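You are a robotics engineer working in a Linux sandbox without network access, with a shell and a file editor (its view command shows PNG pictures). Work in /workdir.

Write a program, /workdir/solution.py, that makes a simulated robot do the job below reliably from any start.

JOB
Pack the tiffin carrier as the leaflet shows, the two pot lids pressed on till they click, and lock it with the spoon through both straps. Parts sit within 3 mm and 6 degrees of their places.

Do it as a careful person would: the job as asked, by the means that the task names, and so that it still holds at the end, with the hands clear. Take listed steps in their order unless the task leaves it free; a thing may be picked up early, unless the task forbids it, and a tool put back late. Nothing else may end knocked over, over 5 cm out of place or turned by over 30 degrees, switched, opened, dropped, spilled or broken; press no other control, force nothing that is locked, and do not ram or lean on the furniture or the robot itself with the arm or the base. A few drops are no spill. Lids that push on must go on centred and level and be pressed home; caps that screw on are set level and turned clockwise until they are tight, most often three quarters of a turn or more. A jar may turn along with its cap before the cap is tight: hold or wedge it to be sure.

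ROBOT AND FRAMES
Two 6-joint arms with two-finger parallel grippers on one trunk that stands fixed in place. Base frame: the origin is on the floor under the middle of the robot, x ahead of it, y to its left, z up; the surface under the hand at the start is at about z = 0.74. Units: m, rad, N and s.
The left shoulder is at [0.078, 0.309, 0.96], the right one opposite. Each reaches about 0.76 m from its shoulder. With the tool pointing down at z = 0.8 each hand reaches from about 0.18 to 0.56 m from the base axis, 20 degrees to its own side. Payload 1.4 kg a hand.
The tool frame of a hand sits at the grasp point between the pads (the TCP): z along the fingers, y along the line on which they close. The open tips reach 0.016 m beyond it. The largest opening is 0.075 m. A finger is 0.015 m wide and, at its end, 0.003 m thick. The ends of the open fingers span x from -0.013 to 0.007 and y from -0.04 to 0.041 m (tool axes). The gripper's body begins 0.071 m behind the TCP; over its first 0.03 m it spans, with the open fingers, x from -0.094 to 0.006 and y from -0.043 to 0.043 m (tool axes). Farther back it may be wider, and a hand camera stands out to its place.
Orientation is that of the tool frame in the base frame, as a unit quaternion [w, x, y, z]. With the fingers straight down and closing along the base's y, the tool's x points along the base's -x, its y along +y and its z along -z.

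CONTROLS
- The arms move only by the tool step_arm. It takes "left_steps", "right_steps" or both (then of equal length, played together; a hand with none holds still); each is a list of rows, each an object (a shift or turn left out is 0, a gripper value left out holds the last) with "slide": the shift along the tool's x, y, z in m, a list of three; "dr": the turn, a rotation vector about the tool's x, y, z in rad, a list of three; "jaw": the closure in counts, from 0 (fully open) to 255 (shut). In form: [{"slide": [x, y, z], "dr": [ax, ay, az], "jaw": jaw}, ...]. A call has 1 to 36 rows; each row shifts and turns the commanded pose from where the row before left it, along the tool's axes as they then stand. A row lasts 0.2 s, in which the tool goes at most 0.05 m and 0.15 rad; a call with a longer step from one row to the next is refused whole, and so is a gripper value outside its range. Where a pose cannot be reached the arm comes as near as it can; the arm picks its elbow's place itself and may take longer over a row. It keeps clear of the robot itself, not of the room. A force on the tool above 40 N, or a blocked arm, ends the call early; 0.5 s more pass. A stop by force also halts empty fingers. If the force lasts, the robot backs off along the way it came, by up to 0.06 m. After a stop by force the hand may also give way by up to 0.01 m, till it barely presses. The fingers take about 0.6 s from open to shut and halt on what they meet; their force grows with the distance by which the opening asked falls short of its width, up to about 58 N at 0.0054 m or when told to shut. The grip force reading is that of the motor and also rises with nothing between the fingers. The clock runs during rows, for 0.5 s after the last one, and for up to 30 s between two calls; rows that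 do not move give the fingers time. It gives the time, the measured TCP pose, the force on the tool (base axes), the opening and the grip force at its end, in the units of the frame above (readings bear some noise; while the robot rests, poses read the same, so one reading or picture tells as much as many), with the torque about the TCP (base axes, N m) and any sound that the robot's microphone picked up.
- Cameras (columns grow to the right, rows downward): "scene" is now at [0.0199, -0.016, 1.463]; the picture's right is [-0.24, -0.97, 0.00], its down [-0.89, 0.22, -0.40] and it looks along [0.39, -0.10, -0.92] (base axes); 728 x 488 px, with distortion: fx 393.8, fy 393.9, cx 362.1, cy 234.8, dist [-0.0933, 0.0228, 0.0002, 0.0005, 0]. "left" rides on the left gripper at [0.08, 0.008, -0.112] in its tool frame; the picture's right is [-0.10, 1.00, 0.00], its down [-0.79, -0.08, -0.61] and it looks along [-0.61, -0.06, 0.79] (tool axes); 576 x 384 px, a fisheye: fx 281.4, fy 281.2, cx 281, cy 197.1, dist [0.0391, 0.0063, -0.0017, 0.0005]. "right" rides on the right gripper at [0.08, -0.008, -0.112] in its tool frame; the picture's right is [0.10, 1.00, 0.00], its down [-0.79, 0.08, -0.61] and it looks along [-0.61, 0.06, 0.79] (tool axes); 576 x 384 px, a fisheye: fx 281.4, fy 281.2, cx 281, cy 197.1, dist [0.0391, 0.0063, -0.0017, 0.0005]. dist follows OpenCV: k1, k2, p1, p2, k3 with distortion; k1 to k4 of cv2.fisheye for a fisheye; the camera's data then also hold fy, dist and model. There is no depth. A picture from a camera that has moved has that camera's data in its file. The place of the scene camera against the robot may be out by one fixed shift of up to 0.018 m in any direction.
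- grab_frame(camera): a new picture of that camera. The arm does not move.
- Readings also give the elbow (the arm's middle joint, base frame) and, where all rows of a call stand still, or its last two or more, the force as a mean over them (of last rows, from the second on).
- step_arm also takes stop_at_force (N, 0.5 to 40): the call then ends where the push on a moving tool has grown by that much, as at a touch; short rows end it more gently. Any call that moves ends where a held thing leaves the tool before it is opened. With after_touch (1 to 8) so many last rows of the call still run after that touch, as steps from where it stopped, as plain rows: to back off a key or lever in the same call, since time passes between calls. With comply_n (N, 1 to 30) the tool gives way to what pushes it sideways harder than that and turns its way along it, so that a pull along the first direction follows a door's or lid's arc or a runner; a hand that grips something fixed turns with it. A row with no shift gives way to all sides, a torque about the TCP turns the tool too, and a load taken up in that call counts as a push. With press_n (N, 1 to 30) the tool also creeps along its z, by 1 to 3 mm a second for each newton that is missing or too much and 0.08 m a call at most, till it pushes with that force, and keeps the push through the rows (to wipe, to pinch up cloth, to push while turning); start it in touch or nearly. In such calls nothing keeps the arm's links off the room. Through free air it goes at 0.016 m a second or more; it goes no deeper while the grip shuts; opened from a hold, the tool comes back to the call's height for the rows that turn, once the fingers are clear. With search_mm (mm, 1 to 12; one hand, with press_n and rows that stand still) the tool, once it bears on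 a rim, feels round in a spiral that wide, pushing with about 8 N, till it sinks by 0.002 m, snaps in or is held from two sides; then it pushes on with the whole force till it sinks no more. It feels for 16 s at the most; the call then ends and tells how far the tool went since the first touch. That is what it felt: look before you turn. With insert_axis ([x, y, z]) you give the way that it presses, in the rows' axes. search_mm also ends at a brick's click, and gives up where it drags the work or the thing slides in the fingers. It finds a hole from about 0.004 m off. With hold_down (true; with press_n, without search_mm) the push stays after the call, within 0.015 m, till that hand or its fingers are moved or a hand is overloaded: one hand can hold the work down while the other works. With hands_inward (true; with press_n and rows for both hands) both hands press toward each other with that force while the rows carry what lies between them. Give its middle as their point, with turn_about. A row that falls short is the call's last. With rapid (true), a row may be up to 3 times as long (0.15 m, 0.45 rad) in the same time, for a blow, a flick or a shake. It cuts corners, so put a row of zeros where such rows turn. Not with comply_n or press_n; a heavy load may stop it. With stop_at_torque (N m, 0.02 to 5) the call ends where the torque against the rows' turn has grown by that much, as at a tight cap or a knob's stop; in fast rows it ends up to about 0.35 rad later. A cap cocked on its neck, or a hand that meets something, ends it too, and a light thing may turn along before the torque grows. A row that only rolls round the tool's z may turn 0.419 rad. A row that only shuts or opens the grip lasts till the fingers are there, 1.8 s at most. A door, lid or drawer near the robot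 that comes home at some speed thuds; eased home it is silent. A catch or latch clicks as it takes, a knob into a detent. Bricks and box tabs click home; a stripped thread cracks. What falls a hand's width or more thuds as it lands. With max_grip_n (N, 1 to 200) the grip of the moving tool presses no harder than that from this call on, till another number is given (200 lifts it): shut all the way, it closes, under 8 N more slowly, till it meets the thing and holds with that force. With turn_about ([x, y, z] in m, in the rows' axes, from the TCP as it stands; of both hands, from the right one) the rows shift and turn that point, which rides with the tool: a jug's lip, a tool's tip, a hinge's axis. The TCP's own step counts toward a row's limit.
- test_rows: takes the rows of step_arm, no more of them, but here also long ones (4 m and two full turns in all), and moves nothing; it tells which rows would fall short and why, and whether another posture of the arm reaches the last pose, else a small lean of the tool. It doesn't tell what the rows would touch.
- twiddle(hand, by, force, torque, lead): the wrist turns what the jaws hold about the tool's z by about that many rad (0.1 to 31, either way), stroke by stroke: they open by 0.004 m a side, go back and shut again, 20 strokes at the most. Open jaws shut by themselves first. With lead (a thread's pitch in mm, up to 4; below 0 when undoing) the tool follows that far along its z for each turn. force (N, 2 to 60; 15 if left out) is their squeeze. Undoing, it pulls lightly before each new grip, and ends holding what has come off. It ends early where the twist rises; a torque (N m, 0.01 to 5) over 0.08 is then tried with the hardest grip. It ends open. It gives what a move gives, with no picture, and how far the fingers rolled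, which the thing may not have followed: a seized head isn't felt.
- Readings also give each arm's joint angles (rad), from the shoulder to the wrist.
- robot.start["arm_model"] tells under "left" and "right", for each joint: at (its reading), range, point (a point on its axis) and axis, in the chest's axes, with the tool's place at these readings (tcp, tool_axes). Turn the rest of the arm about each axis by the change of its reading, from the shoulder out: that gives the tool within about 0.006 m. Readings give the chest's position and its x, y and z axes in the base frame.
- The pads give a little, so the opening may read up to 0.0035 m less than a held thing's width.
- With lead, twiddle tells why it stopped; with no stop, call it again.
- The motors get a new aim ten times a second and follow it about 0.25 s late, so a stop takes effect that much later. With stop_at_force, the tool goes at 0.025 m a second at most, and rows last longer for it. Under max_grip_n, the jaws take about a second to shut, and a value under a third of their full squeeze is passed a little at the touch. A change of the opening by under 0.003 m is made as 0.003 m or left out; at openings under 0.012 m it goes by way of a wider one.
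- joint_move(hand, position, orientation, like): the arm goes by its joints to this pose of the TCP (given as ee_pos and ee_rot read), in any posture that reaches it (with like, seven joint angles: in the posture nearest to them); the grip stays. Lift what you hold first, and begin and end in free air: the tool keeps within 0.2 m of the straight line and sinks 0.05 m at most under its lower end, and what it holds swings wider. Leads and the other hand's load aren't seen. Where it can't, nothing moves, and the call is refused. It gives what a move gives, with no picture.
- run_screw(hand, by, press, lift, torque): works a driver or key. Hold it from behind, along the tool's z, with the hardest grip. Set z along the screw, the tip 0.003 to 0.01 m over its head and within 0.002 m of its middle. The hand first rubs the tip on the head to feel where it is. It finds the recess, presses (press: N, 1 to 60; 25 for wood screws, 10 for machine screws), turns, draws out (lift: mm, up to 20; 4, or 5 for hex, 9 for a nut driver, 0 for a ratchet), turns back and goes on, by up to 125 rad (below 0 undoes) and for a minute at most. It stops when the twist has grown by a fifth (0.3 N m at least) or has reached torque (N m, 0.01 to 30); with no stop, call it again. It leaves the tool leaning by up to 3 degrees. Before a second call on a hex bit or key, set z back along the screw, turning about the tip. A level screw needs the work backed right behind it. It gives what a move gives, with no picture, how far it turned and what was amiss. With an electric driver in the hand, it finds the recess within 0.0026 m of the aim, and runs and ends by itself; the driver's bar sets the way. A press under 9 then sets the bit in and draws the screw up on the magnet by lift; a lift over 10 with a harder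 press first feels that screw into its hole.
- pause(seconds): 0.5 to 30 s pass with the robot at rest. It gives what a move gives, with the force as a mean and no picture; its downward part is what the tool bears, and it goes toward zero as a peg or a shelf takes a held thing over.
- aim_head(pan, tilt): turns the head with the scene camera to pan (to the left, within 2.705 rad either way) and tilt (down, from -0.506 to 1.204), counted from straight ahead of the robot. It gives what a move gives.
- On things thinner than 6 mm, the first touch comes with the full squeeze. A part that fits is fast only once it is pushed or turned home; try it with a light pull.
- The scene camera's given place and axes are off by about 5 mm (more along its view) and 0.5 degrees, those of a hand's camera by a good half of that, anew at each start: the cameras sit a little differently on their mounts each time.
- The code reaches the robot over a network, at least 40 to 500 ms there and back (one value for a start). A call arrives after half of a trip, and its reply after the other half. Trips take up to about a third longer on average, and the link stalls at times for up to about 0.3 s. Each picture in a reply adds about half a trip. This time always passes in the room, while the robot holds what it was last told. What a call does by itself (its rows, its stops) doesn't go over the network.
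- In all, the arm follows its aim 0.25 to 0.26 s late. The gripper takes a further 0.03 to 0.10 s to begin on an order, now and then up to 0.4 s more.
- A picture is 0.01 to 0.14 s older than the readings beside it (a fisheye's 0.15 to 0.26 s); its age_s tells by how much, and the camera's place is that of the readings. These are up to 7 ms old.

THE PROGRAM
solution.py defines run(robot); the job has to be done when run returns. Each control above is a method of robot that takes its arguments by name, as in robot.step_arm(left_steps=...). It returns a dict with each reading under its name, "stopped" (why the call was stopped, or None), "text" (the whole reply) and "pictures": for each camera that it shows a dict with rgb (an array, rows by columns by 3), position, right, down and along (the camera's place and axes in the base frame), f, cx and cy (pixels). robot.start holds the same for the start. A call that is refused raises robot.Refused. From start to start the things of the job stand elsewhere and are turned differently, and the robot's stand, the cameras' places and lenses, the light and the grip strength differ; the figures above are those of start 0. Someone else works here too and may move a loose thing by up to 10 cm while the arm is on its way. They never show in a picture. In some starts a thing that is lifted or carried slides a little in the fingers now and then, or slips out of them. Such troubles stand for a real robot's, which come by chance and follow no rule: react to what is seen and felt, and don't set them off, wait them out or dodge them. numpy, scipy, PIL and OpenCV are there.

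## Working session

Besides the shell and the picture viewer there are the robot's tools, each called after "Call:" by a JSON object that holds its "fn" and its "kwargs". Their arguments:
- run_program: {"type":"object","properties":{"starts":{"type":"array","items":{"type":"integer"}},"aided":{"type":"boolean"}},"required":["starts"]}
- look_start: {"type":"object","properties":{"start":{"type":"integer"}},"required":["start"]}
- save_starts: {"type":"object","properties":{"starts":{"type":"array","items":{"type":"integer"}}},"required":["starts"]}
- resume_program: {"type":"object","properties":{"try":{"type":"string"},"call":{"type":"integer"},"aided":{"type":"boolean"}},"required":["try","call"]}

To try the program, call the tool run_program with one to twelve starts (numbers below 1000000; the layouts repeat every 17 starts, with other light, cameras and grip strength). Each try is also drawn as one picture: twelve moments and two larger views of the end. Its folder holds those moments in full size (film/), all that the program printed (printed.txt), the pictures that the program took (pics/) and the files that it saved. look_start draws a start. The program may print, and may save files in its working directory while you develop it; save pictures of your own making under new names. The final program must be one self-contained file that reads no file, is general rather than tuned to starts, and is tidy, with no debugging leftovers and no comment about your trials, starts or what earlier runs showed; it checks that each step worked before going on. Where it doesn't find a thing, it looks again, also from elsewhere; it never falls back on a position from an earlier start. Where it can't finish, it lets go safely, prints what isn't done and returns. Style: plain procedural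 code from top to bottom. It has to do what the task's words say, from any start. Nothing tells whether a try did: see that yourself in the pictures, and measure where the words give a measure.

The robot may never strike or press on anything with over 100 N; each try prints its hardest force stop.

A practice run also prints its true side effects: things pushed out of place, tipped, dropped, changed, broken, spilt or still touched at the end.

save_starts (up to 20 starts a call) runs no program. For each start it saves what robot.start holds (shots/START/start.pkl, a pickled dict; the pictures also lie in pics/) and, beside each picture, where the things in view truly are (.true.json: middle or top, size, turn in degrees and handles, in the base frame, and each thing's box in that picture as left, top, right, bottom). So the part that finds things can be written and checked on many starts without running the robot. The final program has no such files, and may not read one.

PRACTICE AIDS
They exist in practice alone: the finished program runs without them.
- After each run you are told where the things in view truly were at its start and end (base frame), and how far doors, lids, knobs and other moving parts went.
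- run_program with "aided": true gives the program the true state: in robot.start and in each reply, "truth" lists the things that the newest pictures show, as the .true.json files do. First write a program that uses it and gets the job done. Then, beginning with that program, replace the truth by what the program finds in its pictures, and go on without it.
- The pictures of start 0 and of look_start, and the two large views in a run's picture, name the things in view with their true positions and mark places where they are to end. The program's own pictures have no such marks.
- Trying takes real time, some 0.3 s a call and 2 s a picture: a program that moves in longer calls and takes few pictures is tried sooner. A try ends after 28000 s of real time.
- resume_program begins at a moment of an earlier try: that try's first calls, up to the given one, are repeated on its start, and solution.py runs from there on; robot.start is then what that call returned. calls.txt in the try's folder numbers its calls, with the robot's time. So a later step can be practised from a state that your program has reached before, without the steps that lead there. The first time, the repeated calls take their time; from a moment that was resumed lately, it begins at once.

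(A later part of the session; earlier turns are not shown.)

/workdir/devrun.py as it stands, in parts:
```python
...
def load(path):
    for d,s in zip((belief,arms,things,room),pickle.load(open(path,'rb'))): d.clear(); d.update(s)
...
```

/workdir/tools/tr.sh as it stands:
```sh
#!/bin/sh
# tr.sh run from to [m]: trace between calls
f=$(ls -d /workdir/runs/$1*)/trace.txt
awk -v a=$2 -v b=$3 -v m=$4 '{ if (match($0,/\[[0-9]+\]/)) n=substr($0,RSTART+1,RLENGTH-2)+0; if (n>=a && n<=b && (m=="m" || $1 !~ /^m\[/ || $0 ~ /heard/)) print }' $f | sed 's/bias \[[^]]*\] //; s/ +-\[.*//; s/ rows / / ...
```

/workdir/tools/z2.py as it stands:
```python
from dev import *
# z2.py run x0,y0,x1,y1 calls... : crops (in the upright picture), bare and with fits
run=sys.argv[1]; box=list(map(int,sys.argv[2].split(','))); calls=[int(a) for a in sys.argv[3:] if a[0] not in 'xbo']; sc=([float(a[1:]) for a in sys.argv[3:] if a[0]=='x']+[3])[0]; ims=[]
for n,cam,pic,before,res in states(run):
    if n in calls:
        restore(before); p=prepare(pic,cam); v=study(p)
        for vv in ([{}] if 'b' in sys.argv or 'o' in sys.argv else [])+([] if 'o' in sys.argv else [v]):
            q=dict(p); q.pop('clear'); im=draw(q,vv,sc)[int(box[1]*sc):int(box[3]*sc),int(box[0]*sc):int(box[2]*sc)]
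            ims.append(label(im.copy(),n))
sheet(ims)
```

View /workdir/view/a.png

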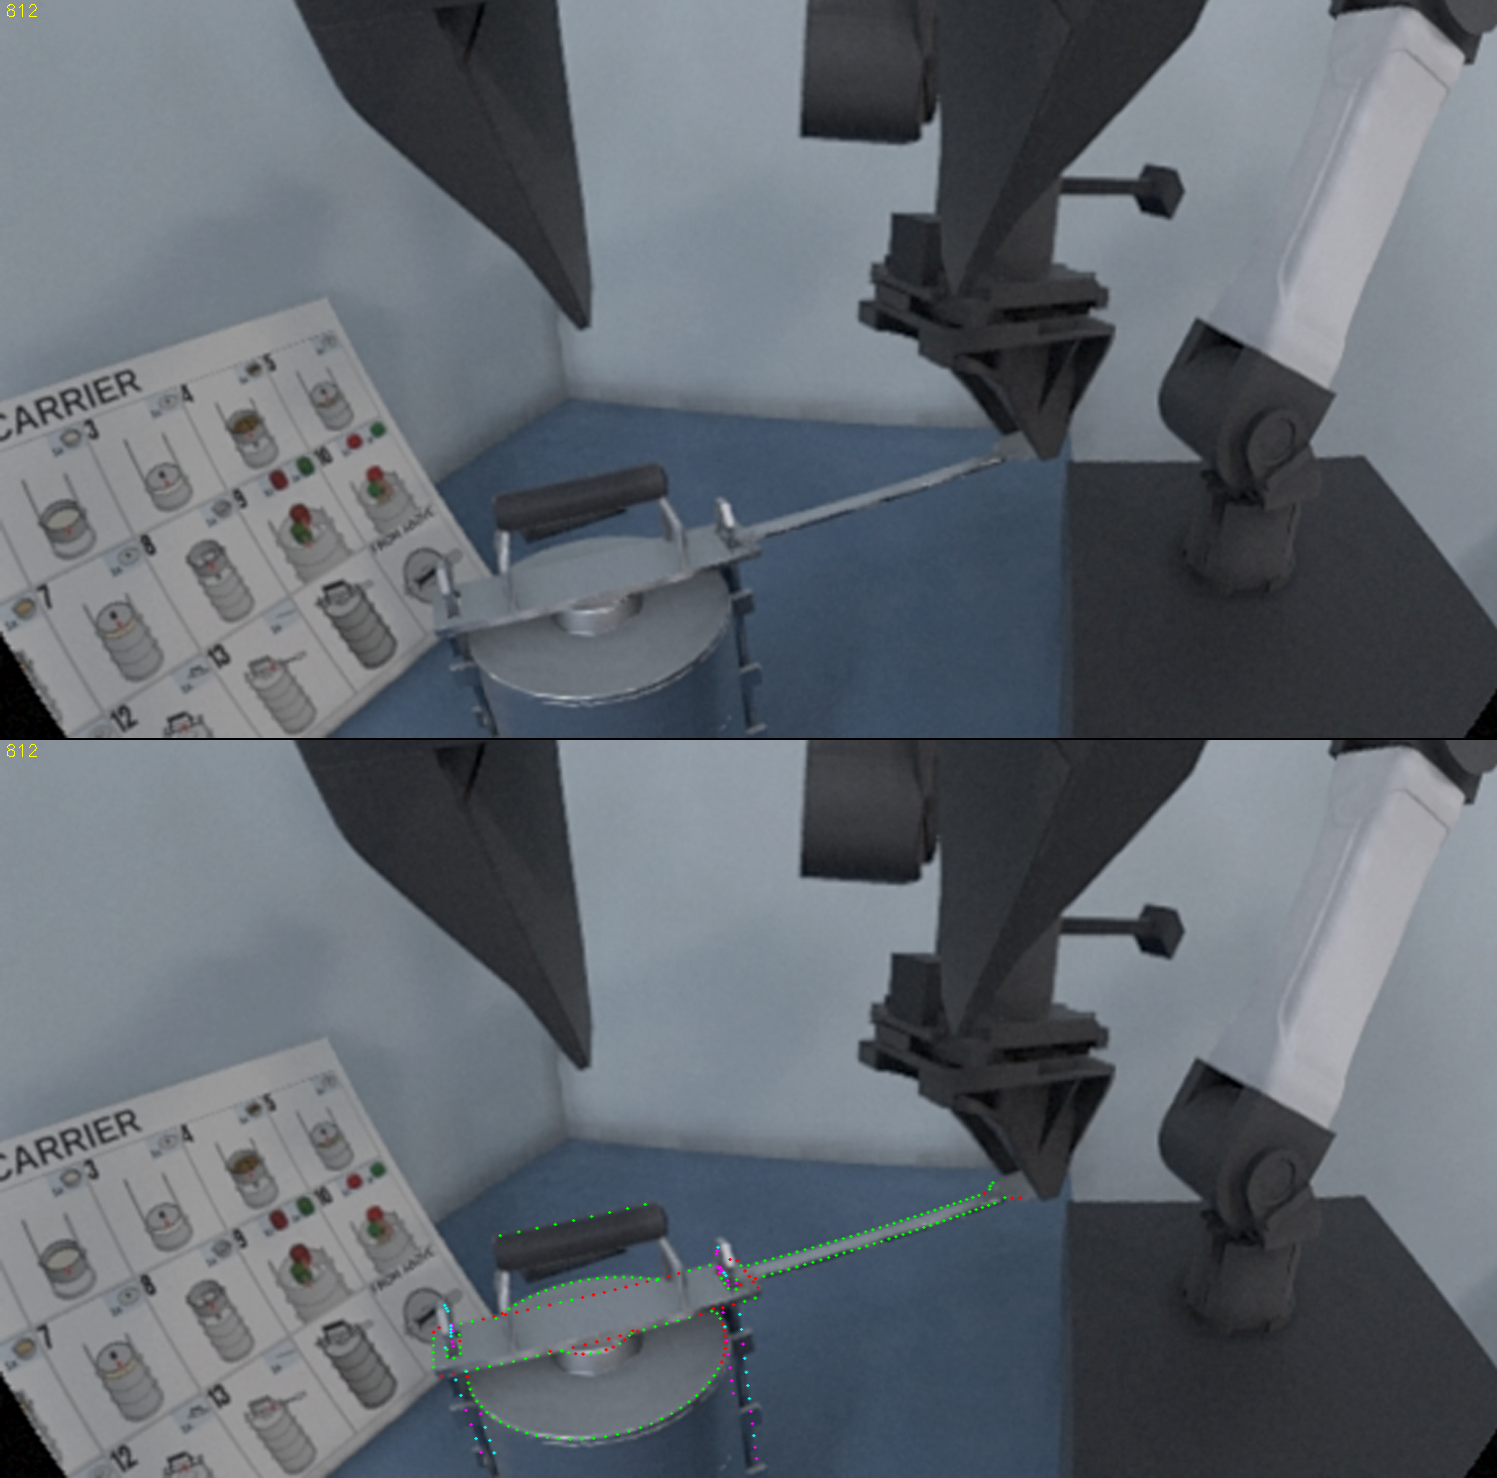

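```bash
cd /workdir/tools; export OMP_NUM_THREADS=1; python z2.py 021 150,270,330,350 793 812 b x9.5; grep -n "===\|Mish" ../runs/021_start32/trace.txt | cut -c1-120
```

```text
3:===== spoon right 1.2 lean 8 [72.8 -0.  10.9] frame [ 361.4 -137.2]
222:Mishap with the spoon: the spoon does not go in.
245:===== spoon right 2.3 lean 9 [70.2 -0.6 10.9] frame [ 360.  -134.3]
261:Mishap with the spoon: the left hand has no place to watch from.
284:===== spoon right 1.7 lean 0 [71.5  0.  11. ] frame [ 360.4 -134.5]
451:Mishap with the spoon: the carrier is being pushed.
```

View /workdir/view/a.png

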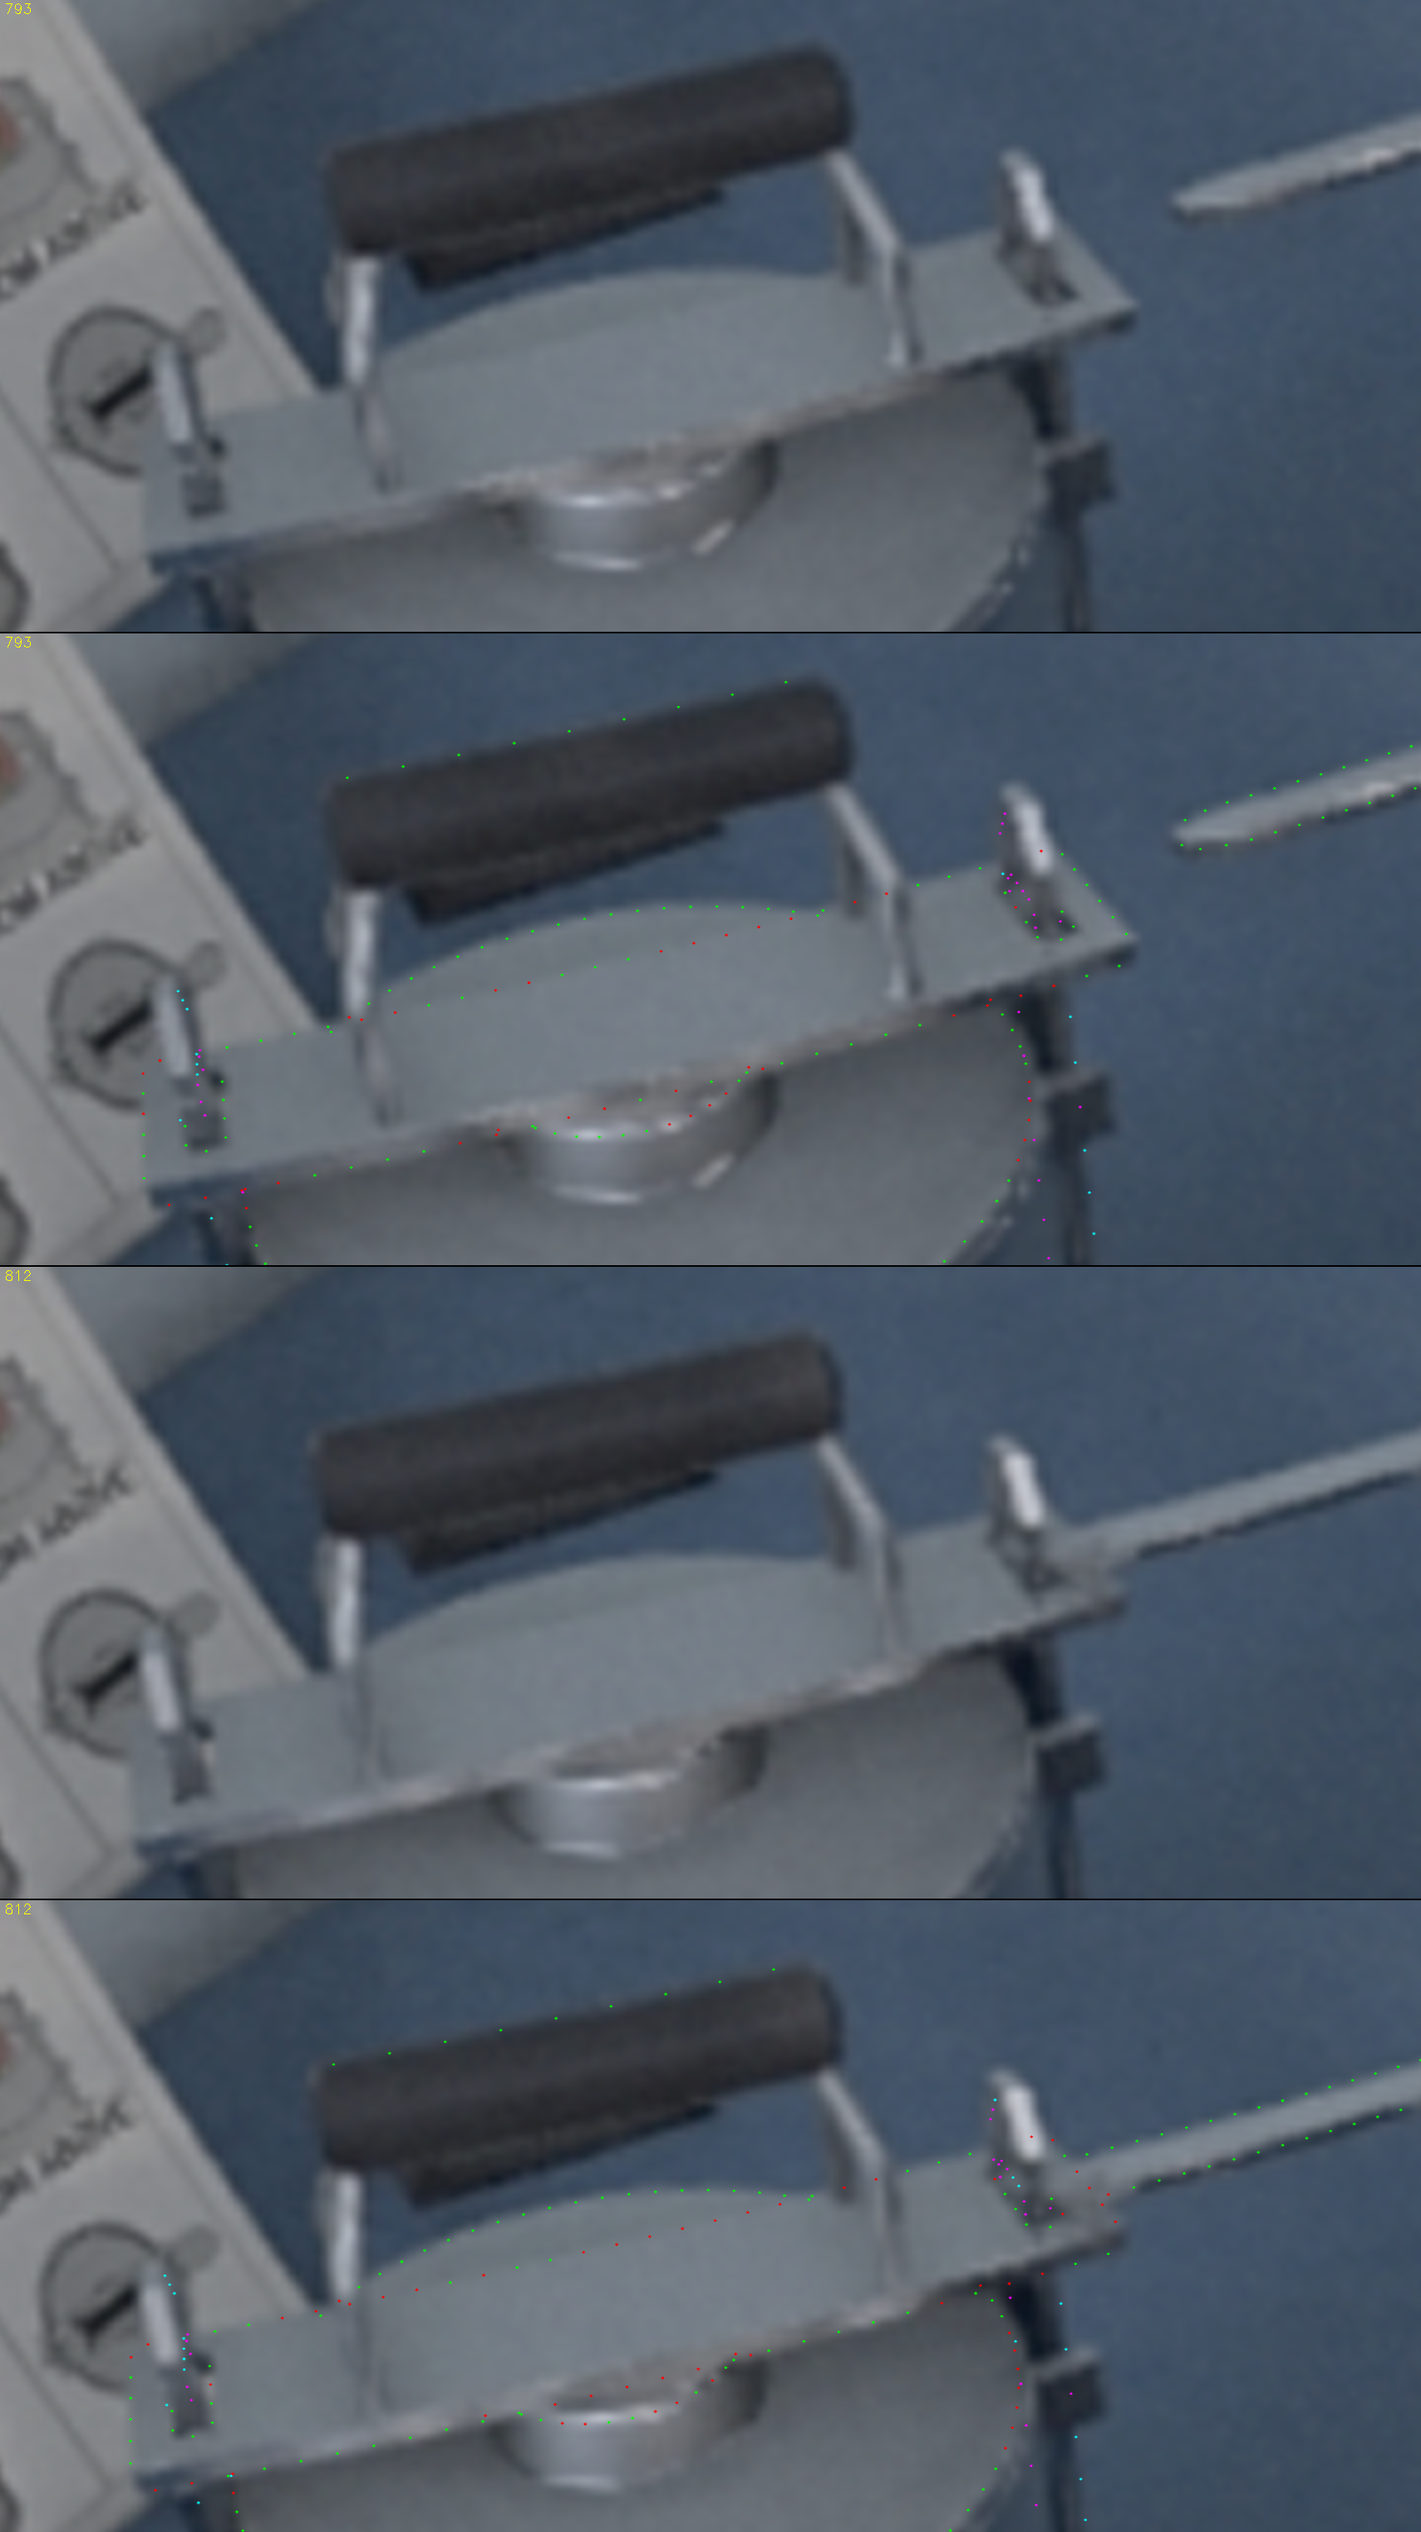

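```bash
cd /workdir/tools; export OMP_NUM_THREADS=1; sed -n '284,470p' ../runs/021_start32/trace.txt | grep -v "^   m\[" | grep -v "checkpoint" | grep -v "^   p\[" | cut -c1-130
```

```text
===== spoon right 1.7 lean 0 [71.5  0.  11. ] frame [ 360.4 -134.5]
  in hand [-1.9  0.6 -2.8 -0.7  0.2 -0.4] 0.0258
  aligned[1010] spoon @frame 178,212: [-1.0 -0.0 0.2 -0.3 0.1 -0.1] +-[0.7 1.5 0.9 1.3 0.3]
  step[1012] spoon @frame 156,208: [0.2 -1.1 -0.9 -0.9 -0.1 -0.3] +-[0.7 1.4 0.9 1.3 0.3]
  aligned[1025] spoon @frame 156,208: [0.6 0.1 0.4 -0.7 -0.5 0.4] +-[0.7 1.5 0.9 1.3 0.4]
  step[1027] spoon @frame 146,208: [8.7 -0.9 -0.8 -0.4 -0.3 -0.2] +-[0.8 1.5 0.9 1.3 0.4]
  step[1029] spoon @frame 146,208: [8.4 -0.6 -1.2 -0.6 -0.1 0.2] +-[0.8 1.5 0.9 1.3 0.4]
  BLOCKED[1029] spoon @frame 146,208: [8.4 -0.6 -1.2 -0.6 -0.1 0.2] +-[0.8 1.5 0.9 1.3 0.4]
  aligned[1046] spoon @frame 156,208: [-0.3 1.7 1.1 -0.9 -0.6 0.1] +-[0.9 1.6 1.0 1.3 0.4]
  step[1048] spoon @frame 146,208: [2.7 1.8 -0.4 -0.2 0.2 -0.3] +-[0.7 1.6 1.0 1.3 0.4]
  aligned[1066] spoon @frame 146,208: [-1.2 2.1 1.5 -0.5 -0.2 -0.1] +-[0.7 1.6 1.0 1.4 0.4]
  step[1068] spoon @frame 125,208: [2.3 0.6 1.3 -0.6 0.0 -0.3] +-[0.7 1.4 0.9 1.4 0.4]
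  aligned[1076] spoon @frame 125,208: [1.2 1.6 1.1 -0.2 0.7 0.4] +-[1.1 1.6 1.0 1.4 0.5]
  step[1078] spoon @frame 103,208: [-0.2 -0.2 1.6 -0.6 0.8 -0.1] +-[1.3 1.6 1.0 1.4 0.5]
  aligned[1091] spoon @frame 103,208: [-0.5 0.4 1.4 -0.5 1.5 0.4] +-[0.6 1.6 1.0 1.4 0.5]
  step[1093] spoon @frame 81,208: [3.3 0.1 1.6 -0.9 1.0 0.8] +-[0.7 1.6 1.0 1.4 0.5]
  aligned[1102] spoon @frame 81,208: [0.1 0.4 2.1 -0.6 1.1 0.4] +-[0.6 1.8 1.1 1.5 0.6]
  step[1104] spoon @frame 59,208: [6.8 -0.4 -1.4 -1.1 -1.3 -0.1] +-[1.2 1.8 1.1 1.5 0.7]
  step[1106] spoon @frame 59,208: [-1.1 -1.4 -1.7 -0.5 0.8 0.3] +-[0.6 1.8 1.1 1.5 0.7]
  aligned[1117] spoon @frame 59,208: [-0.3 0.0 -1.4 -0.8 -0.8 -0.9] +-[1.0 1.9 1.2 1.5 0.7]
  step[1119] spoon @frame 36,208: [20.2 -2.4 -1.4 -0.8 -1.1 -1.7] +-[0.7 1.7 1.1 1.5 0.7]
  step[1121] spoon @frame 36,208: [17.3 -1.2 -0.2 -0.2 -1.6 -0.3] +-[0.5 1.5 1.0 1.5 0.6]
  BLOCKED[1121] spoon @frame 36,208: [17.3 -1.2 -0.2 -0.2 -1.6 -0.3] +-[0.5 1.5 1.0 1.5 0.6]
Mishap with the spoon: the carrier is being pushed.
Traceback (most recent call last):
  File "/workdir/core.py", line 1987, in pack
    carry(robot, name, way)
    ~~~~~^^^^^^^^^^^^^^^^^^
  File "/workdir/core.py", line 1901, in carry
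    put(robot, hand, name, leg['way'], leg['end'])
    ~~~^^^^^^^^^^^^^^^^^^^^^^^^^^^^^^^^^^^^^^^^^^^
  File "/workdir/core.py", line 1849, in put
    follow(robot, hand, name, way)
    ~~~~~~^^^^^^^^^^^^^^^^^^^^^^^^
  File "/workdir/core.py", line 1825, in follow
    align(robot, hand, name, way, start)
    ~~~~~^^^^^^^^^^^^^^^^^^^^^^^^^^^^^^^
  File "/workdir/core.py", line 1792, in align
    raise Trouble('the carrier is being pushed')
core.Trouble: the carrier is being pushed
```

```bash
cd /workdir/tools; export OMP_NUM_THREADS=1; python - <<'E'
import json
for t in json.load(open('/workdir/shots/32/pics/000_scene.true.json'))['things']:
    if 'spoon' in t['name'] or 'frame' in t['name'] or 'handle' in t['name']: print(t)
E
python z2.py 021 330,170,560,330 790 b x3.7
```

```text
{'name': 'tiffin frame', 'centre': [0.41, -0.107, 0.854], 'size': [0.124, 0.124, 0.228], 'yaw': -89.0, 'tilt': 0, 'foot_top_z': [0.74, 0.968], 'box': [348, 160, 420, 256]}
{'name': 'carrying handle', 'centre': [0.268, -0.071, 0.764], 'size': [0.138, 0.03, 0.049], 'yaw': -94.0, 'tilt': 0, 'foot_top_z': [0.74, 0.789], 'box': [341, 280, 408, 301]}
{'name': 'locking spoon', 'centre': [0.624, -0.439, 0.756], 'size': [0.185, 0.028, 0.006], 'yaw': -126.0, 'tilt': 0, 'foot_top_z': [0.753, 0.759], 'box': [458, 126, 527, 153]}
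```

View /workdir/view/a.png

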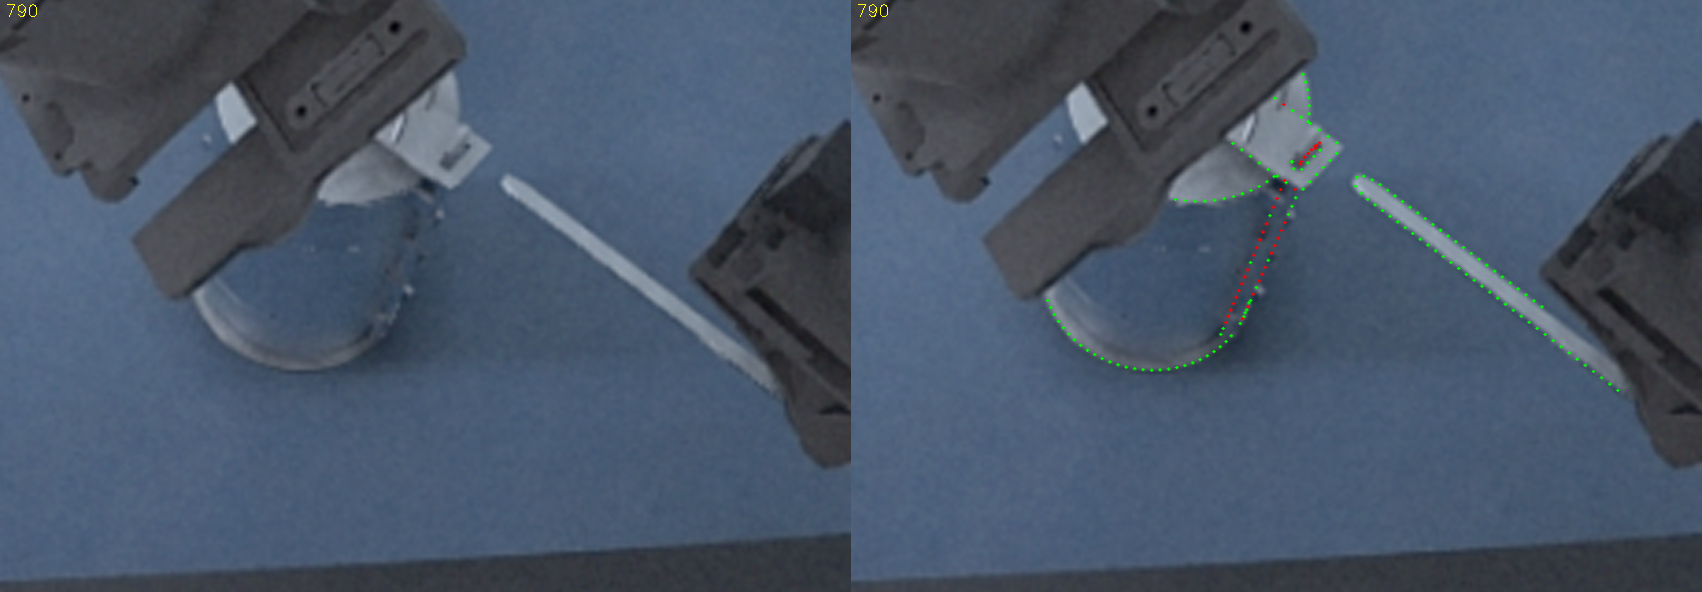

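```bash
cd /workdir/tools; export OMP_NUM_THREADS=1; ./tr.sh 021 1102 1130 m | cut -c1-110 | tail -32; python z2.py 021 140,265,340,355 1106 1119 1121 o x6
```

```text
  step[1104] spoon @frame 59,208: [6.8 -0.4 -1.4 -1.1 -1.3 -0.1]
   m[1105] t=1760 r 3 miss [-1 1 -1 8 -3 -1] w 25.8 F [0.4 -1.2 0.3]
   p[1106] left hane:0.54/0 topd:0.83/1 spon:0.67/2 frae!:0.48/0
  step[1106] spoon @frame 59,208: [-1.1 -1.4 -1.7 -0.5 0.8 0.3]
   m[1107] t=1762 r 3 miss [1 0 0 2 -7 -1] w 25.8 F [-0.2 0.3 -0.7]
   m[1108] t=1763 r 3 miss [-0 0 -0 -2 -7 0] w 25.8 F [0.2 -0.6 -0.4]
   p[1109] left hane:0.50/0 topd:0.87/1 spon:0.54/2 frae!:0.45/1
   m[1110] t=1765 r 3 miss [2 -1 5 0 -5 0] w 25.8 F [-1.1 -1.1 -1.5]
   m[1111] t=1766 r 3 miss [-0 1 -1 1 -5 1] w 25.8 F [-0.6 -1.1 -0.4]
   p[1112] left hane:0.51/0 topd:0.88/2 spon:0.68/2 frae!:0.54/0
   m[1113] t=1768 r 3 miss [0 -0 5 -3 -4 0] w 25.8 F [-0.1 -1.9 -2.1]
   m[1114] t=1769 r 3 miss [1 -0 -1 4 -5 -2] w 25.8 F [-0.2 -1.5 -2.0]
   p[1115] left hane:0.52/0 topd:0.88/1 spon:0.62/4 frae!:0.54/0
   m[1116] t=1771 r 3 miss [-0 3 -2 2 -8 2] w 25.8 F [0.8 -0.3 -1.4]
   p[1117] left hane:0.55/0 topd:0.88/2 spon:0.56/2 frae!:0.53/1
  aligned[1117] spoon @frame 59,208: [-0.3 0.0 -1.4 -0.8 -0.8 -0.9]
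   m[1118] t=1773 r 6 miss [2 -3 5 48 -5 9] w 25.8 F [-5.0 -3.9 -2.0]
   p[1119] left hane:0.52/12 topd:0.62/5 frae!:0.45/1 spon:0.51/0
  step[1119] spoon @frame 36,208: [20.2 -2.4 -1.4 -0.8 -1.1 -1.7]
   m[1120] t=1775 r 6 miss [-0 -2 -1 66 -3 9] w 25.8 F [-4.5 -3.9 -1.1]
   p[1121] left hane!:0.40/15 topd:0.76/7 frae!:0.51/1 spon:0.55/1
  step[1121] spoon @frame 36,208: [17.3 -1.2 -0.2 -0.2 -1.6 -0.3]
  BLOCKED[1121] spoon @frame 36,208: [17.3 -1.2 -0.2 -0.2 -1.6 -0.3]
   m[1122] t=1778 r 8 miss [1 12 -3 10 -5 5] w 25.8 F [-0.2 1.1 -2.6]
   p[1123] left hane:0.42/1 topd!:0.36/2 spon:0.54/1 frae!:0.33/0
   m[1124] t=1780 r 3 miss [1 3 0 1 -11 9] w 25.8 F [0.4 -0.1 -2.2]
   m[1125] t=1781 r 3 miss [4 3 -1 0 -11 4] w 25.8 F [0.4 0.3 -4.4]
   m[1126] t=1782 r 3 miss [1 1 0 3 -10 3] w 25.8 F [-1.5 0.4 -3.3]
   m[1127] t=1784 r 3 miss [3 2 0 -0 -9 -0] w 25.8 F [0.1 -0.3 -3.4]
   p[1128] left hane:0.54/2 topd:0.78/8 spon:0.57/2 frae:0.67/0
   m[1130] t=1793 r 40 miss [7 8 4 -125 -26 -6] w 25.8 F [3.0 3.0 -5.8]
Mishap with the spoon: the carrier is being pushed.
```

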